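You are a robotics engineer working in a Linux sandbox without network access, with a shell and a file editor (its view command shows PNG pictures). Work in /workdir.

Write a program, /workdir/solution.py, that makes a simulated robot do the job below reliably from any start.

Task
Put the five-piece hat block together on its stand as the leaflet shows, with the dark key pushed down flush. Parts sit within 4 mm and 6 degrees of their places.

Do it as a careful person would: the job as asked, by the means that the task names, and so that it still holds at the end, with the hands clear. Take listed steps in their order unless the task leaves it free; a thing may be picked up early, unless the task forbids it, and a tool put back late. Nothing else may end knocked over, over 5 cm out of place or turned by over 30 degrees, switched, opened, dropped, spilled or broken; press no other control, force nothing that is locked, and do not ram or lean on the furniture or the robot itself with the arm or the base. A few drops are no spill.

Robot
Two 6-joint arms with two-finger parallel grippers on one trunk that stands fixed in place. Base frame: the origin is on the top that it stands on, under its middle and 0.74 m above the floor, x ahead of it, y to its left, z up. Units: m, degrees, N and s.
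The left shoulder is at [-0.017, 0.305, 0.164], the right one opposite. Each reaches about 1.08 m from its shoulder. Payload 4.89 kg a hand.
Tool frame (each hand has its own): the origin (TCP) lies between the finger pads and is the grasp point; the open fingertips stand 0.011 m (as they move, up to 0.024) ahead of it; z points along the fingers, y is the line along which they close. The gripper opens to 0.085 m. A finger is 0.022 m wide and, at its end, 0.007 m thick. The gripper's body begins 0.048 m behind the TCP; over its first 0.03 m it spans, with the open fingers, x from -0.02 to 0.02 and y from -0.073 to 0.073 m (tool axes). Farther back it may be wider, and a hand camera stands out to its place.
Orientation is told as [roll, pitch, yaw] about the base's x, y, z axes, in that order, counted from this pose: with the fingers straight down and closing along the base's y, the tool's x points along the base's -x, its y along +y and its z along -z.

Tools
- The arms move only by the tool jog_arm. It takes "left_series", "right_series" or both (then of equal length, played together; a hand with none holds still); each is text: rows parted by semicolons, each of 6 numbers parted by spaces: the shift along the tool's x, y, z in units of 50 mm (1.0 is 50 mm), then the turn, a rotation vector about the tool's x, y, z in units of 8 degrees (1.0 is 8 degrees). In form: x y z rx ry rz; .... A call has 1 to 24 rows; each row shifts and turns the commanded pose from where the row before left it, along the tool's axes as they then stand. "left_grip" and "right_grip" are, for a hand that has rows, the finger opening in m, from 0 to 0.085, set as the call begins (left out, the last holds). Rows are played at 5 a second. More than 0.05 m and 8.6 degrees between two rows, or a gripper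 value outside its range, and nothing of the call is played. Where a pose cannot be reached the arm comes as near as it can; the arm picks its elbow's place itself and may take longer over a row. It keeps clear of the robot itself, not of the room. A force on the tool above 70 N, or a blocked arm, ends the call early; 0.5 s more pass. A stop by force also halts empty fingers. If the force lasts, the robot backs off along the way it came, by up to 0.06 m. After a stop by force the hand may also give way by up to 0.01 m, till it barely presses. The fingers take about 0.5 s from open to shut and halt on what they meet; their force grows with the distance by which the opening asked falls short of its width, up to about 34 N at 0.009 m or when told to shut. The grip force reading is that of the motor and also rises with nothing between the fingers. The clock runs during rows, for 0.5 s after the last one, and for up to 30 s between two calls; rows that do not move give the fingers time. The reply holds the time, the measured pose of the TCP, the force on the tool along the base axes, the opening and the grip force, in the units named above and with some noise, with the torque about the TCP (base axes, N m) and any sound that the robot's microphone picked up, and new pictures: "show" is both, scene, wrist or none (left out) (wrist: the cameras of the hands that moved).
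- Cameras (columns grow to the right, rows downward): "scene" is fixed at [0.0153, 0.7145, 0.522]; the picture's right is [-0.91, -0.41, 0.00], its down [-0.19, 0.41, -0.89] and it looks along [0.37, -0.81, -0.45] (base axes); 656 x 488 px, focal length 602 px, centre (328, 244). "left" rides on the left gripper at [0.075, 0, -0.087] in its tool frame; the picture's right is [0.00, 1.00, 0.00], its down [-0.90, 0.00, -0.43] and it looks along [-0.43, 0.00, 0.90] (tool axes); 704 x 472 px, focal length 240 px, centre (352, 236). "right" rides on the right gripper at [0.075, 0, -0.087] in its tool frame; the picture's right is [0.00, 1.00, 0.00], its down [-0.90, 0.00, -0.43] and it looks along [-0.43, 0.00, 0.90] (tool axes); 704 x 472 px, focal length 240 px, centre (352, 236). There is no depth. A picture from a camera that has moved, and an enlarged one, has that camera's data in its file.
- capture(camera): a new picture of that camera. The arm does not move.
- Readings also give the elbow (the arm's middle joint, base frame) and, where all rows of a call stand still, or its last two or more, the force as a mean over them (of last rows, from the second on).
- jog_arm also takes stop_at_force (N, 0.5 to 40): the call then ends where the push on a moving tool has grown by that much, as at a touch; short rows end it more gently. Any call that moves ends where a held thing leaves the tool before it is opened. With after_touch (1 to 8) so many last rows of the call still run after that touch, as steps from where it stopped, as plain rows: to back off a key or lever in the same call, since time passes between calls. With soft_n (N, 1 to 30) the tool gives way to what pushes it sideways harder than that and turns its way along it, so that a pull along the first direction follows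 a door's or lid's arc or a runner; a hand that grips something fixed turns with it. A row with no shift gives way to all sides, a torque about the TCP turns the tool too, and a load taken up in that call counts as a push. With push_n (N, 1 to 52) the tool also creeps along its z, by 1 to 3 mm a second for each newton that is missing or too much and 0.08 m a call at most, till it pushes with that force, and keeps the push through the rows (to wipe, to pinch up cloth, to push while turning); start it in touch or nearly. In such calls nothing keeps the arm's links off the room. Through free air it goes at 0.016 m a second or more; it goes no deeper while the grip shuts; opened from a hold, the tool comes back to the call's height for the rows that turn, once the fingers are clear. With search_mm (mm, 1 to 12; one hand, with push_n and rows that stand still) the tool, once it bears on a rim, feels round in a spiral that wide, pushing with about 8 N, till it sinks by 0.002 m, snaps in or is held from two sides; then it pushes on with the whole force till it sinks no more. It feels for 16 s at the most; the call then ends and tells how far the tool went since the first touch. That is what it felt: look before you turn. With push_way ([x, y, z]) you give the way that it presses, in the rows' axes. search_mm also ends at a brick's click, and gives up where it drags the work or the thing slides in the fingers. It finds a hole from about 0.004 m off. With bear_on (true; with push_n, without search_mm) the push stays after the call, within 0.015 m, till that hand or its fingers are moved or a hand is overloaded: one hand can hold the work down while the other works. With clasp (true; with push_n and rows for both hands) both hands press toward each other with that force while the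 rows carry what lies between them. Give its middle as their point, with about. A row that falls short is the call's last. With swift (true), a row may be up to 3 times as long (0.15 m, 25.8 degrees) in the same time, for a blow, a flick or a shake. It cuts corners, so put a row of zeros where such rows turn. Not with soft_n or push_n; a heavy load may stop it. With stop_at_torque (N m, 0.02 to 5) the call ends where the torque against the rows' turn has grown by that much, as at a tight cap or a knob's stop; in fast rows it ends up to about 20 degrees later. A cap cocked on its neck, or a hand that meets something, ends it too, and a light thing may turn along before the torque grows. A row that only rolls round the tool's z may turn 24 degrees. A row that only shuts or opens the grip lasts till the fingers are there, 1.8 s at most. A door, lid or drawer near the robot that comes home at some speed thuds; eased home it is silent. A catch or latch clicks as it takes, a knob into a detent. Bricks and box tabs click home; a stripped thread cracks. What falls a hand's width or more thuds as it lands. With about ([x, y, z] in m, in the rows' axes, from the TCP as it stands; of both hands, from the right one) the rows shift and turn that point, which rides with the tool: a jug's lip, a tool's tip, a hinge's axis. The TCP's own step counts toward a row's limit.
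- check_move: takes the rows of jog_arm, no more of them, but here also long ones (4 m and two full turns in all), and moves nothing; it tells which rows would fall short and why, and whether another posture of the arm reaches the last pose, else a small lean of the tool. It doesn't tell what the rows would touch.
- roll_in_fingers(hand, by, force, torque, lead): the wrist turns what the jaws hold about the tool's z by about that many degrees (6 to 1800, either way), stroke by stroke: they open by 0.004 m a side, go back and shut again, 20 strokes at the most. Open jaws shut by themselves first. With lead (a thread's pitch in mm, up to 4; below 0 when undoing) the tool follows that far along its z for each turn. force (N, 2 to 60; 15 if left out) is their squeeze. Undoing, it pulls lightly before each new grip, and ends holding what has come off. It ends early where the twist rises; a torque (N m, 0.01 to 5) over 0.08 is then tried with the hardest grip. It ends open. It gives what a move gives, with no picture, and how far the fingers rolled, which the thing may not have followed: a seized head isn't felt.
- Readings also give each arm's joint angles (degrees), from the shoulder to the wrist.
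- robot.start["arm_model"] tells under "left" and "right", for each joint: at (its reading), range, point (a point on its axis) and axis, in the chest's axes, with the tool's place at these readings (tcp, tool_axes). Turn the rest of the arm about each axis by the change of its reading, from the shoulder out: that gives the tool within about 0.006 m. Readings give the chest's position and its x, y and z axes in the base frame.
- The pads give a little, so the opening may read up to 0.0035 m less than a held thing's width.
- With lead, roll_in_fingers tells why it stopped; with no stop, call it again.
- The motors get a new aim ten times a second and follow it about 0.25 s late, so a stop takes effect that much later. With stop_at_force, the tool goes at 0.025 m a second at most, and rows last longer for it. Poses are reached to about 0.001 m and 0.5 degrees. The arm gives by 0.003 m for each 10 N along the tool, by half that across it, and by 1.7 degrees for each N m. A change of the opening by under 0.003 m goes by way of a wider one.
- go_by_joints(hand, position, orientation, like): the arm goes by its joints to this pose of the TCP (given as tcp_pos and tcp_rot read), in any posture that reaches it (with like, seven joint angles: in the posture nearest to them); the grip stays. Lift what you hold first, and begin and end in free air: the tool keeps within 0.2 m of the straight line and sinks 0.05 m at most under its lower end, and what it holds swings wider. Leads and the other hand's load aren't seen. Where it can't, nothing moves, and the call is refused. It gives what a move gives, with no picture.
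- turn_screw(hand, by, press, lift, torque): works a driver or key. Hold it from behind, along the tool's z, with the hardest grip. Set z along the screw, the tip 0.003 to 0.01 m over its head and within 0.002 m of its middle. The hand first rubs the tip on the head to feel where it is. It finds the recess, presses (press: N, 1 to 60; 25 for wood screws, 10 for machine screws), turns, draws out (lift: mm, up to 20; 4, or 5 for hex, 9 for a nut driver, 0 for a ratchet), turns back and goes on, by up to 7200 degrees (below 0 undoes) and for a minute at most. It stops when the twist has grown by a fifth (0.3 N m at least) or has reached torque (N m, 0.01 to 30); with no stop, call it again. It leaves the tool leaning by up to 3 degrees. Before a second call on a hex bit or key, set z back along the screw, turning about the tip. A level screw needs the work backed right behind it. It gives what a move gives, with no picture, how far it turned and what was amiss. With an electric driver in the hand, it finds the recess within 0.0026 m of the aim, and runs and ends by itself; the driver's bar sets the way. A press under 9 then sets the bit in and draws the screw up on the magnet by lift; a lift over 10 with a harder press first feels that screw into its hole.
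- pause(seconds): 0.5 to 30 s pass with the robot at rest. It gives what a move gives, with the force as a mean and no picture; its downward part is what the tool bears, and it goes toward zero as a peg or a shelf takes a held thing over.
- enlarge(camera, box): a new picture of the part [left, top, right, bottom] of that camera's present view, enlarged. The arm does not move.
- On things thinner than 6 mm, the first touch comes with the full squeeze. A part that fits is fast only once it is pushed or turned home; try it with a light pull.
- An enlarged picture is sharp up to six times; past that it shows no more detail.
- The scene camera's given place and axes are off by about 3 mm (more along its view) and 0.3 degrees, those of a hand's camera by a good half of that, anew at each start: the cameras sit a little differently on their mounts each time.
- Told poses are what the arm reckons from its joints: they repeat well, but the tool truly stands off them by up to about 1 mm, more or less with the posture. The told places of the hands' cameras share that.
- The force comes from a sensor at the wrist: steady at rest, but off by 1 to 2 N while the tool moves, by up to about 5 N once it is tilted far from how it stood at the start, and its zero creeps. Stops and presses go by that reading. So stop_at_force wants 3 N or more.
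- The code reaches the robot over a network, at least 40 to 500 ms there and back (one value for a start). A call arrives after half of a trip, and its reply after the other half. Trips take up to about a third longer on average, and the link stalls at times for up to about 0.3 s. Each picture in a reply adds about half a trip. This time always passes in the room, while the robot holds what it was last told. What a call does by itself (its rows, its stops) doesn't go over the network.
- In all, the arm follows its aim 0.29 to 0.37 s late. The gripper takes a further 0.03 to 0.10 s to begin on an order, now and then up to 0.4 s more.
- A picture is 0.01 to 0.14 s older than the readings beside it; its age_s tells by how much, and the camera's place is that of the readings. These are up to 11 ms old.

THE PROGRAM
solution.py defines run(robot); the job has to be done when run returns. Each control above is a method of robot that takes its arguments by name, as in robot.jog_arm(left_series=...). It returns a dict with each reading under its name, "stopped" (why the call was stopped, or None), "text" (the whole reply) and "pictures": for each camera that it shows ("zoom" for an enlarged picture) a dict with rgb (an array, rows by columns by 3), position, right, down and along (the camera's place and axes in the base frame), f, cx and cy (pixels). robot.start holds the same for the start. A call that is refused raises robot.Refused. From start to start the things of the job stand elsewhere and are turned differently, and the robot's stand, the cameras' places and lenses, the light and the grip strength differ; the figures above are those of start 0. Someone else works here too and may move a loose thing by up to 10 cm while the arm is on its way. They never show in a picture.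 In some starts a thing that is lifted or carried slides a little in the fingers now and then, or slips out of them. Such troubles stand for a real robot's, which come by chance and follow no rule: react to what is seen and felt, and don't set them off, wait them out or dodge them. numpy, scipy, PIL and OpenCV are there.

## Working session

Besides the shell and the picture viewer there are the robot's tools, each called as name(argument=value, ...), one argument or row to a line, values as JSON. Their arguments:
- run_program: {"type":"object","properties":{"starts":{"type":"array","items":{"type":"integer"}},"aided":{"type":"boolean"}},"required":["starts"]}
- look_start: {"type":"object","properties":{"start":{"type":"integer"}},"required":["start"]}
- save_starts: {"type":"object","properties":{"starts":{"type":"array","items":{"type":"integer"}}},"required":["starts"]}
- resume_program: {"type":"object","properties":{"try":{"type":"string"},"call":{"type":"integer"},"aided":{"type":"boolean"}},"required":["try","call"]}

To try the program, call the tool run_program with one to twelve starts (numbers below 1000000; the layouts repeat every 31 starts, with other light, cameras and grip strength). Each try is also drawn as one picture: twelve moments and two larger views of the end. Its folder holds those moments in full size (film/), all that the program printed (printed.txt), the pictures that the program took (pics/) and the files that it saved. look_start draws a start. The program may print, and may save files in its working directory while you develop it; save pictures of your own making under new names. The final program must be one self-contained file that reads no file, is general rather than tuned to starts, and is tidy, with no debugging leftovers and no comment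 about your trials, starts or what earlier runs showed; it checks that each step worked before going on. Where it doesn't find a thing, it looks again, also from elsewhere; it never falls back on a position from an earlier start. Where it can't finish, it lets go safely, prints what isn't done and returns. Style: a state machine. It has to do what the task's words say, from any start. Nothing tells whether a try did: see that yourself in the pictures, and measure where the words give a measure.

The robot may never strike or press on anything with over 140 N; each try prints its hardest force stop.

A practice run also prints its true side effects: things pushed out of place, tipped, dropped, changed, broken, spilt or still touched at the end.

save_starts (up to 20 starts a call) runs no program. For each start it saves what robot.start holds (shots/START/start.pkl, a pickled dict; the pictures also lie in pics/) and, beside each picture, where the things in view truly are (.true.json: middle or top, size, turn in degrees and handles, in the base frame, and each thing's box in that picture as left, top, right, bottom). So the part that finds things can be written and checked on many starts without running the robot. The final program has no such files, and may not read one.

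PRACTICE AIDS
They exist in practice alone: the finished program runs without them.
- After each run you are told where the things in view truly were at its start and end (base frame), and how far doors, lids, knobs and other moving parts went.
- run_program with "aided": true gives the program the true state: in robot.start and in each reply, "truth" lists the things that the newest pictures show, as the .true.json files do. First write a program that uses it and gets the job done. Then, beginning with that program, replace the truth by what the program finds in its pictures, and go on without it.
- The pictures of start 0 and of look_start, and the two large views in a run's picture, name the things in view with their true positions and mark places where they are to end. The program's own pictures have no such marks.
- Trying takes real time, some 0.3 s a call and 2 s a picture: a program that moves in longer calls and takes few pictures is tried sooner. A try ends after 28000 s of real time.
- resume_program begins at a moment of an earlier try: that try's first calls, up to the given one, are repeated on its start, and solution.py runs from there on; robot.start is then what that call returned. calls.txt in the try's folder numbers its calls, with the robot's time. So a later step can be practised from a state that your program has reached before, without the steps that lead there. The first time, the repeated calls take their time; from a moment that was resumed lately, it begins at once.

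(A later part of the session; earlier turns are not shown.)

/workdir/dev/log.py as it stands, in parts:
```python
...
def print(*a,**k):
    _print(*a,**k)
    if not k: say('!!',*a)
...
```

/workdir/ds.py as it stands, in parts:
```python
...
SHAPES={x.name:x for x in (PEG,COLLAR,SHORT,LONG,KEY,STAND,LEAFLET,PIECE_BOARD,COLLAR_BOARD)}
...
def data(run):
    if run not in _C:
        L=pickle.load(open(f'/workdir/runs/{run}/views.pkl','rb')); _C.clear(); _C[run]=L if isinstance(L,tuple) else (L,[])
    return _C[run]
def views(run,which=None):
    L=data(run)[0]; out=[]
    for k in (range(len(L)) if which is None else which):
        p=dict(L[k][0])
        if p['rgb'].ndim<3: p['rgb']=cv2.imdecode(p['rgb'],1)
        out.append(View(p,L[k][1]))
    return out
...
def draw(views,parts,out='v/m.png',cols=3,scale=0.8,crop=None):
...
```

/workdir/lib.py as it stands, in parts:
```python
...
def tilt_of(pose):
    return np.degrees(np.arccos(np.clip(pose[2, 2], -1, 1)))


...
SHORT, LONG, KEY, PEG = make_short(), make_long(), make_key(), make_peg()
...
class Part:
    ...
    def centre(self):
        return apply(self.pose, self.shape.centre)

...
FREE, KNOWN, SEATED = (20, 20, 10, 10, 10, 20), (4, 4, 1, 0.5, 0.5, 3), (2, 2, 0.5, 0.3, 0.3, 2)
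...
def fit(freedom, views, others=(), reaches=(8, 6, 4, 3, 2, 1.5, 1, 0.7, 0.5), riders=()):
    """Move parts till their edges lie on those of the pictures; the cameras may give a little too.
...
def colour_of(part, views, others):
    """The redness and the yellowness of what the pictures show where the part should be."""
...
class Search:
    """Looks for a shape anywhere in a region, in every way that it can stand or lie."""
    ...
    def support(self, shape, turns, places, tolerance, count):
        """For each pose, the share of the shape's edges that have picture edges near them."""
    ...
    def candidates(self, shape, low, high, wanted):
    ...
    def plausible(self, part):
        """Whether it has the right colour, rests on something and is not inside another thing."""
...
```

View /workdir/v/m.png

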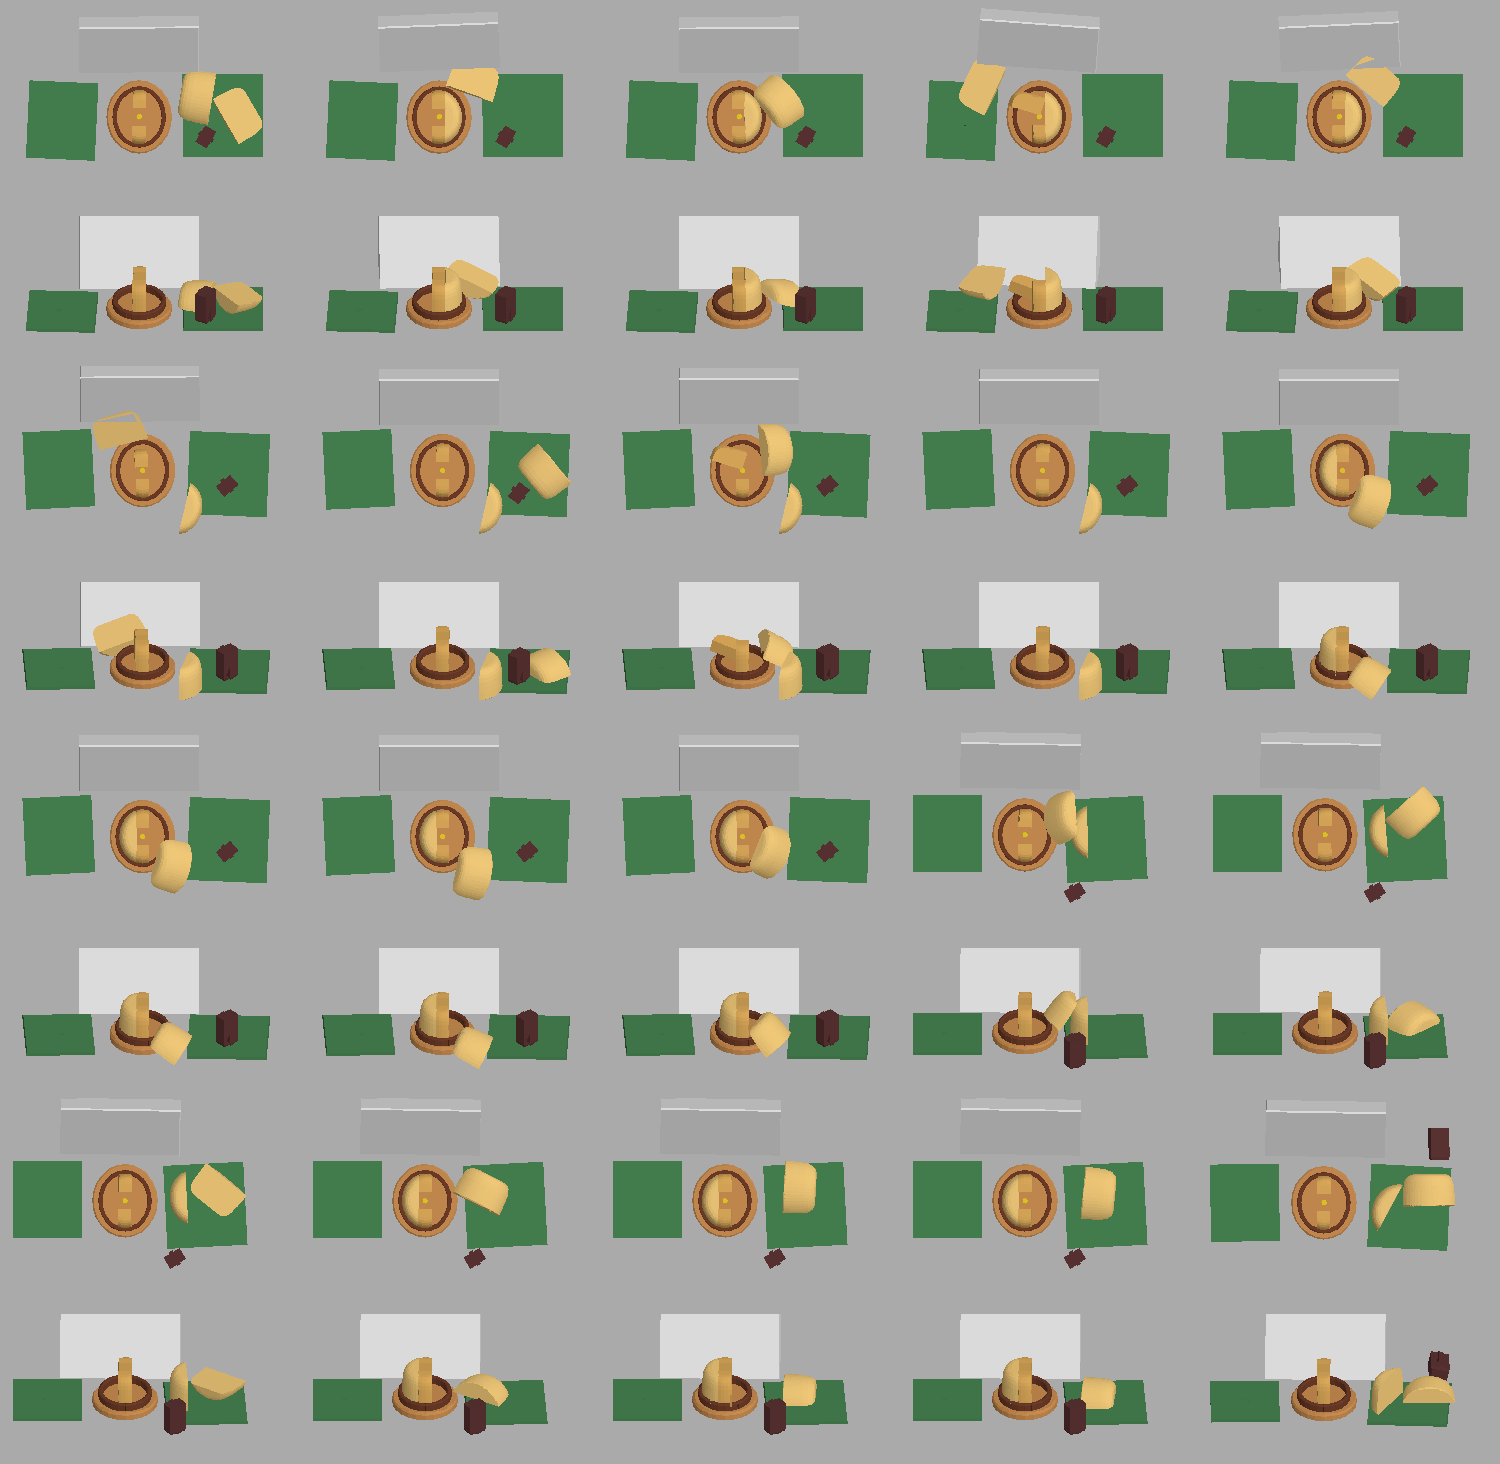

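```bash
cd /workdir && cat > t8.py <<'E'
from ds import *
np.set_printoptions(precision=2,suppress=True,linewidth=170)
run='021_start48'; L,F=data(run)
f=F[36]; print(f['views'],F[37]['views'])
known=[Part(SHAPES[n],T) for n,T in f['others']]
gone=[p for p in known if p.shape is LONG and p.centre[2]>.08][0]; known.remove(gone)
for idx in (range(61,65),range(61,69),range(69,81)):
    V=views(run,idx); S=Search(V,known)
    t=Part(LONG,gone.pose); print(fit({t:(FREE,)},V,known)[t],S.plausible(t),colour_of(t,V,known),t.centre*1000)
    print('support',S.support(LONG,gone.pose[None,:3,:3],gone.pose[None,:3,3],0.008,100),S.support(LONG,gone.pose[None,:3,:3],gone.pose[None,:3,3],0.003,140))
    C=S.candidates(LONG,gone.centre-.25,gone.centre+.25,8)
    for c in C: print('  ',c.centre*1000,round(tilt_of(c.pose)),S.support(LONG,c.pose[None,:3,:3],c.pose[None,:3,3],0.003,140))
draw(views(run,range(60,66)),[gone])
E
python3 t8.py
```

```text
[60] [81, 82, 83, 84]
(np.float64(0.5729996829043252), np.float64(1.9907304616360928)) True (np.float64(0.39805825242718446), np.float64(0.39156626506024095)) [337.19  10.86  87.28]
support [0.18] [0.14]
   [529.94 138.17  59.89] 2 [0.21]
   [534.53 116.18  56.38] 3 [0.14]
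   [555.25 178.66  32.29] 88 [0.17]
   [535.16 -25.65  56.49] 4 [0.24]
   [ 587.87 -105.46   31.7 ] 87 [0.37]
   [532.27 153.82  61.28] 3 [0.1]
   [ 547.08 -216.16   25.02] 87 [0.21]
   [535.37 -84.2   54.34] 5 [0.2]
(np.float64(0.5611268048821593), np.float64(3.548329195856674)) True (np.float64(0.38613861386138615), np.float64(0.38461538461538464)) [337.29  11.    86.89]
support [0.29] [0.24]
   [573.61 184.63  16.62] 90 [0.21]
   [590.01 -98.25  31.78] 91 [0.27]
   [591.99 221.31  31.06] 86 [0.31]
   [581.13 222.89  28.89] 86 [0.25]
   [527.72 138.39  61.78] 2 [0.24]
   [536.8  117.2   56.14] 3 [0.21]
   [535.24 203.95  54.64] 2 [0.1]
   [ 553.53 -216.72   21.55] 89 [0.2]
(np.float64(0.5318749616376609), np.float64(2.5841189570095358)) True (np.float64(0.3707865168539326), np.float64(0.36)) [336.46  11.66  86.04]
support [0.2] [0.11]
   [592.15 -67.91  28.58] 88 [0.13]
   [577.58 -72.1   27.57] 90 [0.19]
   [ 575.21 -106.41   24.37] 85 [0.24]
   [ 559.88 -243.75   26.89] 91 [0.19]
   [332.44  12.92  89.35] 3 [0.12]
   [ 350.41 -157.16   55.3 ] 4 [0.16]
   [331.71  28.36  93.42] 5 [0.11]
   [ 592.22 -111.47   39.23] 88 [0.17]
```

View /workdir/v/m.png

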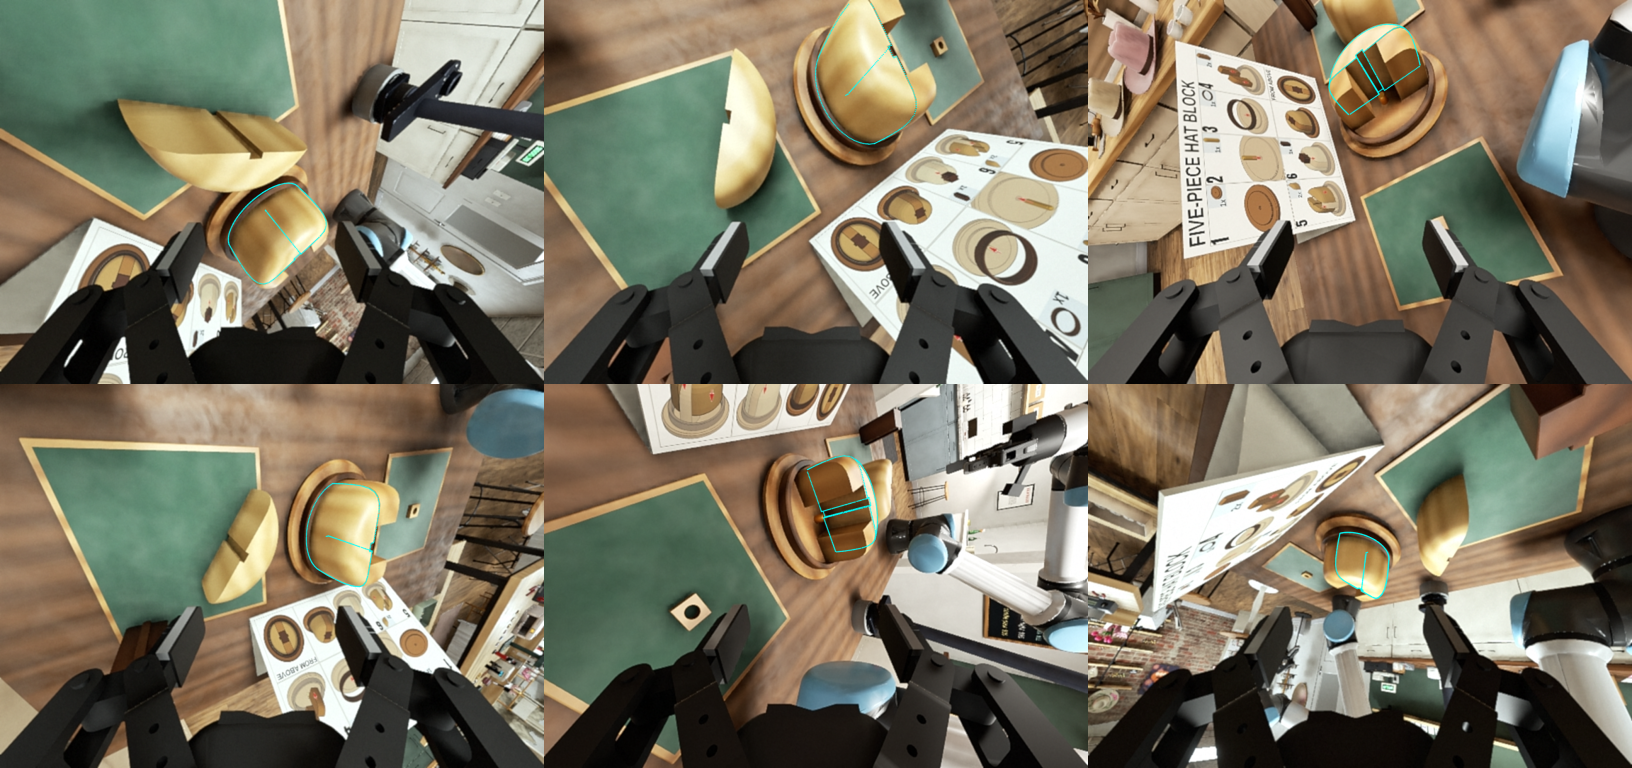

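```bash
cd /workdir && wc -l src/*.py && cat src/a_head.py src/b_shapes.py src/c_arm.py
```

```text
   93 src/a_head.py
  221 src/b_shapes.py
  141 src/c_arm.py
   58 src/d_view.py
  251 src/e_find.py
  313 src/f_cell.py
  316 src/g_plan.py
  502 src/h_job.py
 1895 total
"""Assembles the five-piece hat block on its stand.

The leaflet's order is: brass peg, oval collar, two short pieces, two long pieces, dark key.
Things are found by fitting edge models to the hand cameras' pictures, every motion is checked
against a model of both arms and of the table, and the job itself is the state machine in Job.
Lengths are in metres and angles in degrees, unless a line says otherwise. Poses are 4x4 matrices.
"""
import itertools
from contextlib import contextmanager
from dataclasses import dataclass

import cv2
import numpy as np
from scipy.linalg import block_diag
from scipy.spatial import ConvexHull
from scipy.spatial.distance import cdist
from scipy.spatial.transform import Rotation

MM = 0.001
UP = np.array([0.0, 0.0, 1.0])
HANDS = ("left", "right")


# ---------------------------------------------------------------------------------------------
# Poses
# ---------------------------------------------------------------------------------------------

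def pose_of(place=(0, 0, 0), axes=None):
    pose = np.eye(4)
    pose[:3, 3] = place
    if axes is not None:
        pose[:3, :3] = axes
    return pose


def shift(x=0.0, y=0.0, z=0.0):
    return pose_of((x, y, z))


def turn(order, *angles):
    return pose_of(axes=Rotation.from_euler(order, np.squeeze(angles), degrees=True).as_matrix())


def inverse(pose):
    return pose_of(-pose[:3, :3].T @ pose[:3, 3], pose[:3, :3].T)


def apply(pose, points):
    return np.asarray(points) @ pose[:3, :3].T + pose[:3, 3]


def unit(vectors):
    return vectors / (np.linalg.norm(vectors, axis=-1, keepdims=True) + 1e-12)


def dot(a, b):
    return (a * b).sum(-1)


def nudged(pose, twist, pivot):
    """The pose shifted by twist[:3] and turned about the pivot by twist[3:] (radians)."""
    axes = cv2.Rodrigues(np.asarray(twist[3:], float))[0]
    return pose_of(pivot + twist[:3] - axes @ pivot, axes) @ pose


def twist_between(start, end, point=(0, 0, 0)):
    """The shift of a point of the frame, and the frame's turn (radians), from start to end."""
    spin = Rotation.from_matrix(end[:3, :3] @ start[:3, :3].T).as_rotvec()
    return np.r_[apply(end, point) - apply(start, point), spin]


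def gap(start, end, point=(0, 0, 0)):
    """Distance and angle between two poses."""
    twist = twist_between(start, end, point)
    return np.linalg.norm(twist[:3]), np.degrees(np.linalg.norm(twist[3:]))


def straight(start, end, steps):
    """Poses on the straight way from start (left out) to end."""
    twist = twist_between(start, end)
    return [nudged(start, twist * k / steps, start[:3, 3]) for k in range(1, steps + 1)]


def tilt_of(pose):
    return np.degrees(np.arccos(np.clip(pose[2, 2], -1, 1)))


def heading_of(pose):
    return np.degrees(np.arctan2(pose[1, 0], pose[0, 0]))


FINGERS_DOWN = turn("y", 180)


# ---------------------------------------------------------------------------------------------
# Shapes
# ---------------------------------------------------------------------------------------------

def sphere_directions(count):
    height = 1 - (2 * np.arange(count) + 1) / count
    angle = np.arange(count) * np.pi * (3 - 5 ** 0.5)
    radius = np.sqrt(1 - height ** 2)
    return np.stack([radius * np.cos(angle), radius * np.sin(angle), height], 1)


class Solid:
    """A convex body, as the planes that bound it."""

    def __init__(self, corners_mm):
        corners = np.reshape(corners_mm, (-1, 3)) * MM
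        hull = ConvexHull(corners)
        faces = unit(np.unique(np.round(hull.equations[:, :3], 3), axis=0))
        self.normals = np.vstack([faces, sphere_directions(60)]).astype(np.float32)
        self.offsets = (corners @ self.normals.T).max(0).astype(np.float32)
        self.faces = len(faces)
        self.centre = (corners.min(0) + corners.max(0)) / 2
        self.radius = np.linalg.norm(corners - self.centre, axis=1).max()

    def distance(self, points):
        return (points.astype(np.float32) @ self.normals.T - self.offsets).max(1)

    def hides(self, points, eye):
        """Which of the points have the body between them and the eye."""
        rays = unit(eye - points)
        offset = self.centre - points
        along = dot(offset, rays).clip(0)
        hidden = np.linalg.norm(offset - rays * along[:, None], axis=1) < self.radius
        if hidden.any():
            normals = self.normals[:self.faces].T
            room = self.offsets[:self.faces] - 0.4 * MM - points[hidden] @ normals
            rate = rays[hidden] @ normals
            reach = room / np.where(np.abs(rate) < 1e-9, 1e-9, rate)
            enter = np.where(rate < -1e-9, reach, 0).max(1)
            hidden[hidden] = enter < np.where(rate >= -1e-9, reach, np.inf).min(1)
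        return hidden


class Shape:
    """A body skinned over a stack of anticlockwise rings (mm), with points along its edges.

    rests: the turns that lay it on a side on which it can lie; twins: the turns that leave it
    looking the same.
    """

    def __init__(self, name, rings, solids, rests=(), twins=(), spacing=2.5, hides_itself=False):
        rings = np.array(rings, float) * MM
        self.name, self.spacing, self.hides_itself = name, spacing * MM, hides_itself
        self.solids = [Solid(corners) for corners in solids]
        self.rests, self.twins = [np.eye(4), *rests], [np.eye(4), *twins]
        corners = rings.reshape(-1, 3)
        self.corners = corners[ConvexHull(corners).vertices]
        self.centre = (corners.min(0) + corners.max(0)) / 2
        self.radius = np.linalg.norm(corners - self.centre, axis=1).max()
        self.height = corners[:, 2].max()

        beside = np.roll(rings, -1, 1)
        faces = unit(np.cross(beside[1:] - rings[:-1], rings[1:] - beside[:-1]))
        lid = np.broadcast_to(UP, faces[:1].shape)
        below, above = (faces[-1:], faces[:1]) if np.allclose(rings[0], rings[-1]) else (-lid, lid)
        skin = np.concatenate([below, faces, above])
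        start, end, first, second = (np.vstack([a.reshape(-1, 3), b.reshape(-1, 3)]) for a, b in (
            (rings, rings[:-1]), (beside, rings[1:]), (skin[1:], np.roll(faces, 1, 1)), (skin[:-1], faces)))
        length = np.linalg.norm(end - start, axis=1) * (dot(first, second) < 0.99999)
        total = np.cumsum(length)
        marks = np.arange(spacing * MM / 2, total[-1], spacing * MM)
        edge = np.searchsorted(total, marks)
        self.tangents = unit(end - start)[edge]
        self.points = end[edge] - self.tangents * (total[edge] - marks)[:, None]
        self.first, self.second = first[edge], second[edge]
        self.sharp = dot(self.first, self.second) < np.cos(np.radians(32))
        self.convex = dot(np.cross(self.first, self.second), self.tangents) > 0
        # Edges that run close together look like one, so each counts for less.
        close = (cdist(self.points, self.points) < 4.5 * MM) & (np.abs(self.tangents @ self.tangents.T) > 0.9) & self.sharp
        self.showing = np.where(self.sharp, 1 / (close.sum(1) * spacing / 9).clip(1), self.convex * 1.0)
        grid = np.mgrid[tuple(slice(a, b, 0.008) for a, b in zip(corners.min(0), corners.max(0)))].reshape(3, -1).T
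        depth = np.min([solid.distance(grid) for solid in self.solids], 0)
        surface = np.vstack([self.points, grid[(depth < 1e-4) & (depth > -0.008)]])
        self.skin = surface[np.unique(np.round(surface / 0.018), axis=0, return_index=True)[1]]

    def edges_seen_from(self, eye):
        """Indices of the edge points that show as outline or crease from the eye."""
        rays = eye - self.points
        first, second = dot(self.first, rays) > 0, dot(self.second, rays) > 0
        seen = np.flatnonzero((self.convex & (first != second)) | (self.sharp & first & second))
        for solid in self.solids if self.hides_itself else ():
            seen = seen[~solid.hides(self.points[seen], eye)]
        return seen


def oval(a, b, z, count=48):
    angle = np.arange(count) * 2 * np.pi / count
    return np.stack([a * np.cos(angle), b * np.sin(angle), np.full(count, z)], 1)


def oblong(a, b, z):
    return np.array([(a, -b, z), (a, b, z), (-a, b, z), (-a, -b, z)], float)


# The crown is an oval of 94 by 80 mm half-axes that narrows upward: (height in mm, scale).
CROWN = ((0, 0.982), (1.6, 1), (28, 0.997), (50, 0.986), (70, 0.968), (85.8, 0.934), (96.8, 0.885),
         (103.9, 0.82), (108.3, 0.73), (110, 0.61))
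HALF_TURN = turn("z", 180)


def make_short():
    rings = []
    for z, scale in CROWN:
        arc = [(94 * np.sqrt(scale ** 2 - (y / 80) ** 2), y, z) for y in np.linspace(-21.5, 21.5, 5)]
        rings.append([*arc, (32, 21.5, z), (32, -21.5, z)])
    return Shape("short piece", rings, [rings], rests=[turn("x", 90), turn("x", -90), turn("y", -90), turn("y", 87)])


def make_long():
    def ring(z, scale, count):
        angle = np.linspace(-1, 1, count) * np.arccos(22 / (80 * scale))
        return [(-94 * scale * np.sin(a), 80 * scale * np.cos(a), z) for a in angle]

    rings = [ring(z, scale, 21) + [(-7, 22, z), (-7, 28, z), (7, 28, z), (7, 22, z)] for z, scale in CROWN]
    solid = [ring(*CROWN[k], 9) for k in (0, 3, 5, 7, 9)]
    return Shape("long piece", rings, [solid], rests=[turn("x", 90), turn("x", -88)])


def make_key():
    def ring(z, inset, rib):
        a, b, c = 31.5 - inset, 21.5 - inset, 27 - inset
        half = [(a, -b), (a, b), (rib, b), (rib, c), (-rib, c), (-rib, b)]
        return [(side * x, side * y, z) for side in (1, -1) for x, y in half]

    rings = np.array([ring(0, 3, 6), ring(8, 0, 6), ring(109.3, 0, 6), ring(110, 0.6, 5.4)])
    return Shape("key", rings, [rings[:, [0, 1, 6, 7]], rings[:, [3, 4, 9, 10]]], twins=[HALF_TURN], hides_itself=True,
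                 rests=[turn("y", 90), turn("x", 90)])


def make_peg():
    rings = [oval(r, r, z, 20) for r, z in ((6.5, 0), (8, 1.5), (8, 46.5), (6.5, 48))]
    return Shape("peg", rings, [rings], rests=[turn("y", 90), turn("y", 62)], twins=[shift(z=0.048) @ turn("x", 180)], spacing=1.5)


def make_collar():
    rings = np.array([oval(95 + d, 81 + d, z) for d, z in ((0, 0), (12, 0), (12, 22), (10, 24), (2, 24), (0, 22), (0, 0))])
    solids = [rings[:, np.arange(k, k + 4) % 48] for k in range(0, 48, 3)]
    return Shape("collar", rings, solids, twins=[HALF_TURN], spacing=4)


def make_stand():
    steps = ((34, 0), (34, 18), (29, 24), (0, 24), (0, 28), (-2, 30))
    rings = np.array([oval(94 + d, 80 + d, z) for d, z in steps] + [oval(8.5, 8.5, 30), oval(8.5, 8.5, 29.9)])
    return Shape("stand", rings, [rings[:3, ::2], rings[3:6, ::2]], twins=[HALF_TURN], spacing=4, hides_itself=True)


def make_leaflet():
    rings = [[(x + 3, -210, z), (x + 3, 210, z), (x, 210, z), (x, -210, z)] for x, z in ((-95, 2), (57, 264))]
    return Shape("leaflet", rings, [np.vstack([*rings, oblong(97, 210, 0)])], spacing=8)


def make_board(name, a, b, *fittings):
    rings = [oblong(a, b, 0), oblong(a, b, 8), oblong(a - 8, b - 8, 8), oblong(a - 8, b - 8, 7.7)]
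    return Shape(name, rings, [rings[:2], *fittings], twins=[HALF_TURN], spacing=10)


SHORT, LONG, KEY, PEG = make_short(), make_long(), make_key(), make_peg()
COLLAR, STAND, LEAFLET = make_collar(), make_stand(), make_leaflet()
PIECE_BOARD = make_board("piece board", 145, 140)
COLLAR_BOARD = make_board("collar board", 135, 120, [oblong(15, 15, 8), oblong(15, 15, 20)])
BOARDS = (PIECE_BOARD, COLLAR_BOARD)
FLAT_ON_TABLE = (LEAFLET, STAND, *BOARDS)
PLATEAU, RIM, HOLE_FLOOR, BOARD = 0.030, 0.024, 0.006, 0.008


@dataclass(eq=False)
class Part:
    shape: Shape
    pose: np.ndarray = None
    seat: np.ndarray = None     # its pose on the stand, once it has been put there
    last_seen: np.ndarray = None

    @property
    def centre(self):
        return apply(self.pose, self.shape.centre)

    @property
    def lowest(self):
        return apply(self.pose, self.shape.corners)[:, 2].min()

    def lose(self):
        self.last_seen, self.pose, self.seat = self.pose @ pose_of(self.shape.centre), None, None

    def like(self, other, distance, angle):
        """Whether another part of this shape stands in about the same way at about the same place."""
        if np.linalg.norm(self.centre - other.centre) > distance:
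            return False
        if self.shape is PEG:
            return abs(self.pose[:3, 2] @ other.pose[:3, 2]) > np.cos(np.radians(angle))
        return min(gap(self.pose @ twin, other.pose)[1] for twin in self.shape.twins) < angle

    def distance(self, points, radii=0.0, within=0.05):
        """The least distance of some balls from the part, or `within` if none is nearer."""
        local, radii = apply(inverse(self.pose), points), np.broadcast_to(radii, len(points))
        near = np.linalg.norm(local - self.shape.centre, axis=1) - radii < self.shape.radius + within
        local, radii, least = local[near], radii[near], within
        for solid in self.shape.solids:
            near = np.linalg.norm(local - solid.centre, axis=1) - radii < solid.radius + least
            if near.any():
                least = min(least, (solid.distance(local[near]) - radii[near]).min())
        return least

    def hides(self, points, eye):
        back = inverse(self.pose)
        local, eye = apply(back, points), apply(back, eye)
        hidden = np.zeros(len(points), bool)
        for solid in self.shape.solids:
            hidden |= solid.hides(local, eye)
        return hidden


# ---------------------------------------------------------------------------------------------
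# The arms: kinematics, and their bodies as balls (rows of x, y, z, radius)
# ---------------------------------------------------------------------------------------------

UPPER_ARM, FOREARM, WRIST_SIDE, WRIST_LINK, TOOL_LENGTH = 0.425, 0.392, 0.134, 0.100, 0.2424
SHOULDER = np.array([0.06, -0.42, 0.164])       # of the right arm; the left is its mirror image
JOINT_LOW = np.array([-165, -90, 12, -60, 22, -174])
JOINT_HIGH = np.array([165, 107, 160, 265, 158, 174])
TRUNK_BALLS = 15                                # so many of an arm's first balls are its base and shoulder
WIDE_OPEN = 0.085
HAND_PICTURE = np.array([704, 472])
CAMERA = pose_of((0.075, 0, -0.087), np.array([(0, 1, 0), (-0.9026, 0, -0.4305), (-0.4305, 0, 0.9026)]).T)


def ball_row(start, end, radius, count):
    return np.c_[np.linspace(start, end, count), np.full(count, radius)]


MAST = np.vstack([ball_row((0, 0, 0.02), (0, 0, 0.06), 0.047, 2),
                  ball_row((-0.1, -0.014, 0.102), (0.06, -0.014, 0.102), 0.017, 11),
                  ball_row((-0.1, 0.014, 0.102), (0.06, 0.014, 0.102), 0.017, 11),
                  ball_row((0, 0, 0.11), (-0.18, 0, 0.8), 0.022, 27), [(-0.14, 0, 0.93, 0.11)]])


def fingertip(width):
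    """How far the fingertips stand ahead of the TCP at this opening."""
    return np.sqrt(0.057 ** 2 - (width / 2 - 0.006) ** 2) - 0.0326


def hand_balls(width):
    """The gripper in the tool frame. The last two balls are its camera."""
    y, z, rows = width / 2 / MM, fingertip(width) / MM, []
    rows.append(ball_row((-7, y + 3.5, z - 4), (7, y + 3.5, z - 4), 4, 3))
    for x in (-1, 1):
        rows.append(ball_row((4.5 * x, y + 6.8, z - 12), (4.5 * x, y + 6.8, z - 39), 6.8, 4))
        rows.append(ball_row((6 * x, y + 9, z - 47), (6 * x, y + 25, z - 51), 8.5, 2))
        rows.append(ball_row((5 * x, y + 27, z - 60), (5 * x, 57 + y / 5, -66 - 0.55 * y), 8.5, 4))
        rows.append(ball_row((11 * x, y + 2, z - 56), (11 * x, 13, -82), 8, 4))
        rows.append(np.array([(5 * x, 10, -62, 14), (0, 24, -82, 21), (16 * x, 16, -110, 17)]))
    half = np.vstack(rows)
    rest = [(0, 0, -128, 40), (0, 0, -155, 42), (-41, 0, -94, 18), (-41, 0, -112, 18), (55, 0, -113, 10), (81, 0, -99, 25)]
    return np.vstack([half, half * (1, -1, 1, 1), rest]) * MM


class Kinematics:
    """One arm, elbow up. Joint angles come as rows of six."""

    def __init__(self, hand):
        self.mirror = np.array([1.0, -1.0 if hand == "left" else 1.0, 1.0])
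        self.flip = np.outer(np.r_[self.mirror, 1], np.r_[self.mirror, 1])

    @staticmethod
    def links(joints):
        q = np.radians(np.atleast_2d(joints)).T[..., None]
        out = np.cos(q[0]) * (1, 0, 0) + np.sin(q[0]) * (0, 1, 0)
        side = np.cross(UP, out)
        elbow = SHOULDER + UPPER_ARM * (np.sin(q[1]) * out + np.cos(q[1]) * UP)
        wrist = elbow + FOREARM * (np.sin(q[1] + q[2]) * out + np.cos(q[1] + q[2]) * UP)
        dip = q[1] + q[2] - q[3]
        link = np.cos(dip) * out - np.sin(dip) * UP
        z = np.cos(q[4]) * side - np.sin(q[4]) * (np.sin(dip) * out + np.cos(dip) * UP)
        x = -np.cos(q[5]) * link - np.sin(q[5]) * np.cross(z, link)
        return out, side, elbow, wrist, link, x, z

    def tool(self, joints):
        _, side, _, wrist, link, x, z = self.links(joints)
        poses = np.tile(np.eye(4), (len(z), 1, 1))
        poses[:, :3] = np.stack([x, np.cross(z, x), z, wrist + WRIST_SIDE * side + WRIST_LINK * link + TOOL_LENGTH * z], 2)
        return poses * self.flip

    def joints(self, poses):
        """Joint angles for tool poses; NaN where the arm cannot get there."""
        poses = np.reshape(poses, (-1, 4, 4)) * self.flip
        x, z = poses[:, :3, 0], poses[:, :3, 2]
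        centre = poses[:, :3, 3] - TOOL_LENGTH * z - SHOULDER
        with np.errstate(invalid="ignore"):
            q0 = np.arctan2(centre[:, 1], centre[:, 0]) - np.arcsin(WRIST_SIDE / np.hypot(centre[:, 0], centre[:, 1]))
            out = np.stack([np.cos(q0), np.sin(q0), 0 * q0], 1)
            dip = np.arctan2(-dot(z, out), -z[:, 2])
            link = np.cos(dip)[:, None] * out - np.sin(dip)[:, None] * UP
            far, high = dot(centre - WRIST_LINK * link, out), centre[:, 2] - WRIST_LINK * link[:, 2]
            q2 = np.arccos((far ** 2 + high ** 2 - UPPER_ARM ** 2 - FOREARM ** 2) / (2 * UPPER_ARM * FOREARM))
            q1 = np.arctan2(far, high) - np.arctan2(FOREARM * np.sin(q2), UPPER_ARM + FOREARM * np.cos(q2))
            q4 = np.arccos(dot(z, np.cross(UP, out)))
            q5 = np.arctan2(-dot(np.cross(z, link), x), -dot(link, x))
        return np.degrees(np.stack([q0, q1, q2, q1 + q2 - dip, q4, q5], 1))

    def allows(self, joints):
        """Which rows are within the joints' ranges, with the wrist ahead of where the first joint could flip."""
        out, _, _, wrist, link, _, _ = self.links(joints)
        ahead = dot(wrist + WRIST_LINK * link - SHOULDER, out)
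        return ((joints > JOINT_LOW) & (joints < JOINT_HIGH)).all(-1) & (ahead > 0.07)

    def body(self, joints, bulky=False):
        """Balls of the arm for each row of joints: (base and shoulder, upper arm, forearm and wrist).

        bulky: as far out as the arm bumps into things, which is farther than it looks.
        """
        out, side, elbow, wrist, link, _, z = self.links(joints)
        shoulder = SHOULDER + 0 * side
        centre = wrist + WRIST_SIDE * side + WRIST_LINK * link
        more = 0.018 * bulky

        def row(start, end, radius, count):
            places = np.linspace(start, end, count, axis=1) * self.mirror
            return np.concatenate([places, np.full((*places.shape[:2], 1), radius)], 2)

        root = [row(shoulder - 0.15 * UP, shoulder - 0.15 * UP, 0.077, 1),
                row(shoulder - 0.09 * UP, shoulder + 0.02 * UP, 0.063 + more, 4),
                row(shoulder + 0.04 * side, shoulder + 0.155 * side, 0.061 + more / 2, 7)]
        upper = [row(shoulder + 0.138 * side, elbow + 0.138 * side, 0.088 if bulky else 0.056, 12),
                 row(elbow, elbow + 0.16 * side, 0.062 + more, 4)]
        outer = [row(0.85 * elbow + 0.15 * wrist, wrist, 0.046 + more, 9),
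                 row(wrist - 0.02 * side, wrist + WRIST_SIDE * side, 0.046 + more, 5),
                 row(centre - 0.13 * link, centre, 0.046 + more, 4),
                 row(centre - 0.03 * z, centre + 0.065 * z, 0.045 + more, 4)]
        return tuple(np.concatenate(rows, 1) for rows in (root, upper, outer))


def carried_balls(poses, balls):
    """Balls given in the tool frame, at each of the tool's poses."""
    poses = np.reshape(poses, (-1, 4, 4))
    places = balls[:, :3] @ poses[:, :3, :3].transpose(0, 2, 1) + poses[:, None, :3, 3]
    return np.concatenate([places, np.broadcast_to(balls[:, 3:], (*places.shape[:2], 1))], 2)


def lowest_of(balls):
    return (balls[..., 2] - balls[..., 3]).min()


def ball_gap(some, others, within=0.05):
    """The least distance between two sets of balls, or `within` if none is nearer."""
    for _ in range(2):
        low, high = (others[:, :3] - others[:, 3:]).min(0) - within, (others[:, :3] + others[:, 3:]).max(0) + within
        near = some[((some[:, :3] + some[:, 3:] > low) & (some[:, :3] - some[:, 3:] < high)).all(1)]
        if not len(near):
            return within
        some, others = others, near
    return min(within, (cdist(some[:, :3], others[:, :3]) - some[:, 3:] - others[:, 3]).min())
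```

```bash
cd /workdir && cat src/d_view.py
```

```text
# ---------------------------------------------------------------------------------------------
# Pictures
# ---------------------------------------------------------------------------------------------

class View:
    """One picture, with its camera's pose and the robot's own depth in it."""

    def __init__(self, picture, robot_balls):
        axes = np.array([picture["right"], picture["down"], picture["along"]]).T
        self.pose = pose_of(picture["position"], Rotation.from_matrix(axes).as_matrix())
        self.focal, self.middle = picture["f"], np.array([picture["cx"], picture["cy"]]) - 0.5
        self.rgb = np.ascontiguousarray(picture["rgb"])
        self.size = np.array(self.rgb.shape[1::-1])

        # Brass stands out by its yellowness. Edges are kept as doubled angles, so that both senses are one.
        smooth = cv2.GaussianBlur(self.rgb.astype(np.float32), (0, 0), 0.7 + self.focal / 3000)
        self.yellow = (smooth[..., 1] - smooth[..., 2]) / (smooth[..., 1] + 20)
        layers = np.dstack([np.sqrt(smooth + 4), 8 * self.yellow])
        across, down = cv2.Sobel(layers, -1, 1, 0, scale=1 / 8), cv2.Sobel(layers, -1, 0, 1, scale=1 / 8)
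        self.edges = np.dstack([(across ** 2 - down ** 2).mean(2), (2 * across * down).mean(2)])
        self.edges /= max(0.15, 2.2 * np.median(np.linalg.norm(self.edges, axis=2)) ** 0.5) ** 2

        pixels = np.stack(np.meshgrid(*(np.arange(0, n, 4) + 1.5 for n in self.size)), -1)
        rays = unit(np.dstack([(pixels - self.middle) / self.focal, np.ones(pixels.shape[:2])])).astype(np.float32)
        self.robot_depth = np.full(pixels.shape[:2], np.inf, np.float32)
        for centre, radius in zip(apply(inverse(self.pose), robot_balls[:, :3]), robot_balls[:, 3] + 1.5 * MM):
            if centre[2] > 0 and centre @ centre > radius ** 2:
                covered = rays @ centre.astype(np.float32) > np.sqrt(centre @ centre - radius ** 2)
                self.robot_depth[covered] = np.minimum(self.robot_depth[covered], np.linalg.norm(centre) - radius)

    @property
    def eye(self):
        return self.pose[:3, 3]

    def project(self, points):
        local = apply(inverse(self.pose), points)
        return self.middle + self.focal * local[..., :2] / local[..., 2:].clip(1e-3)

    def shows(self, points):
        """Which of the points are in the picture and not behind the robot."""
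        pixels = self.project(points)
        cells = pixels.clip(0, self.size - 1).astype(int) // 4
        inside = ((pixels > 3) & (pixels < self.size - 4)).all(-1)
        return inside & (self.robot_depth[cells[..., 1], cells[..., 0]] > np.linalg.norm(points - self.eye, axis=-1))

    def ridges(self):
        """The edge field thinned to lines and saturated."""
        power = np.linalg.norm(self.edges, axis=2)
        angle = np.arctan2(self.edges[..., 1], self.edges[..., 0]) / 2
        u, v = np.meshgrid(*(np.arange(n, dtype=np.float32) for n in self.size))
        sides = [sample(power, u + k * np.cos(angle), v + k * np.sin(angle)) for k in (1, -1)]
        return self.edges * ((power >= np.maximum(*sides)) * power / (power ** 2 + 2))[..., None]


def sample(image, u, v):
    return cv2.remap(image, u.astype(np.float32, copy=False), v.astype(np.float32, copy=False), cv2.INTER_LINEAR)
```

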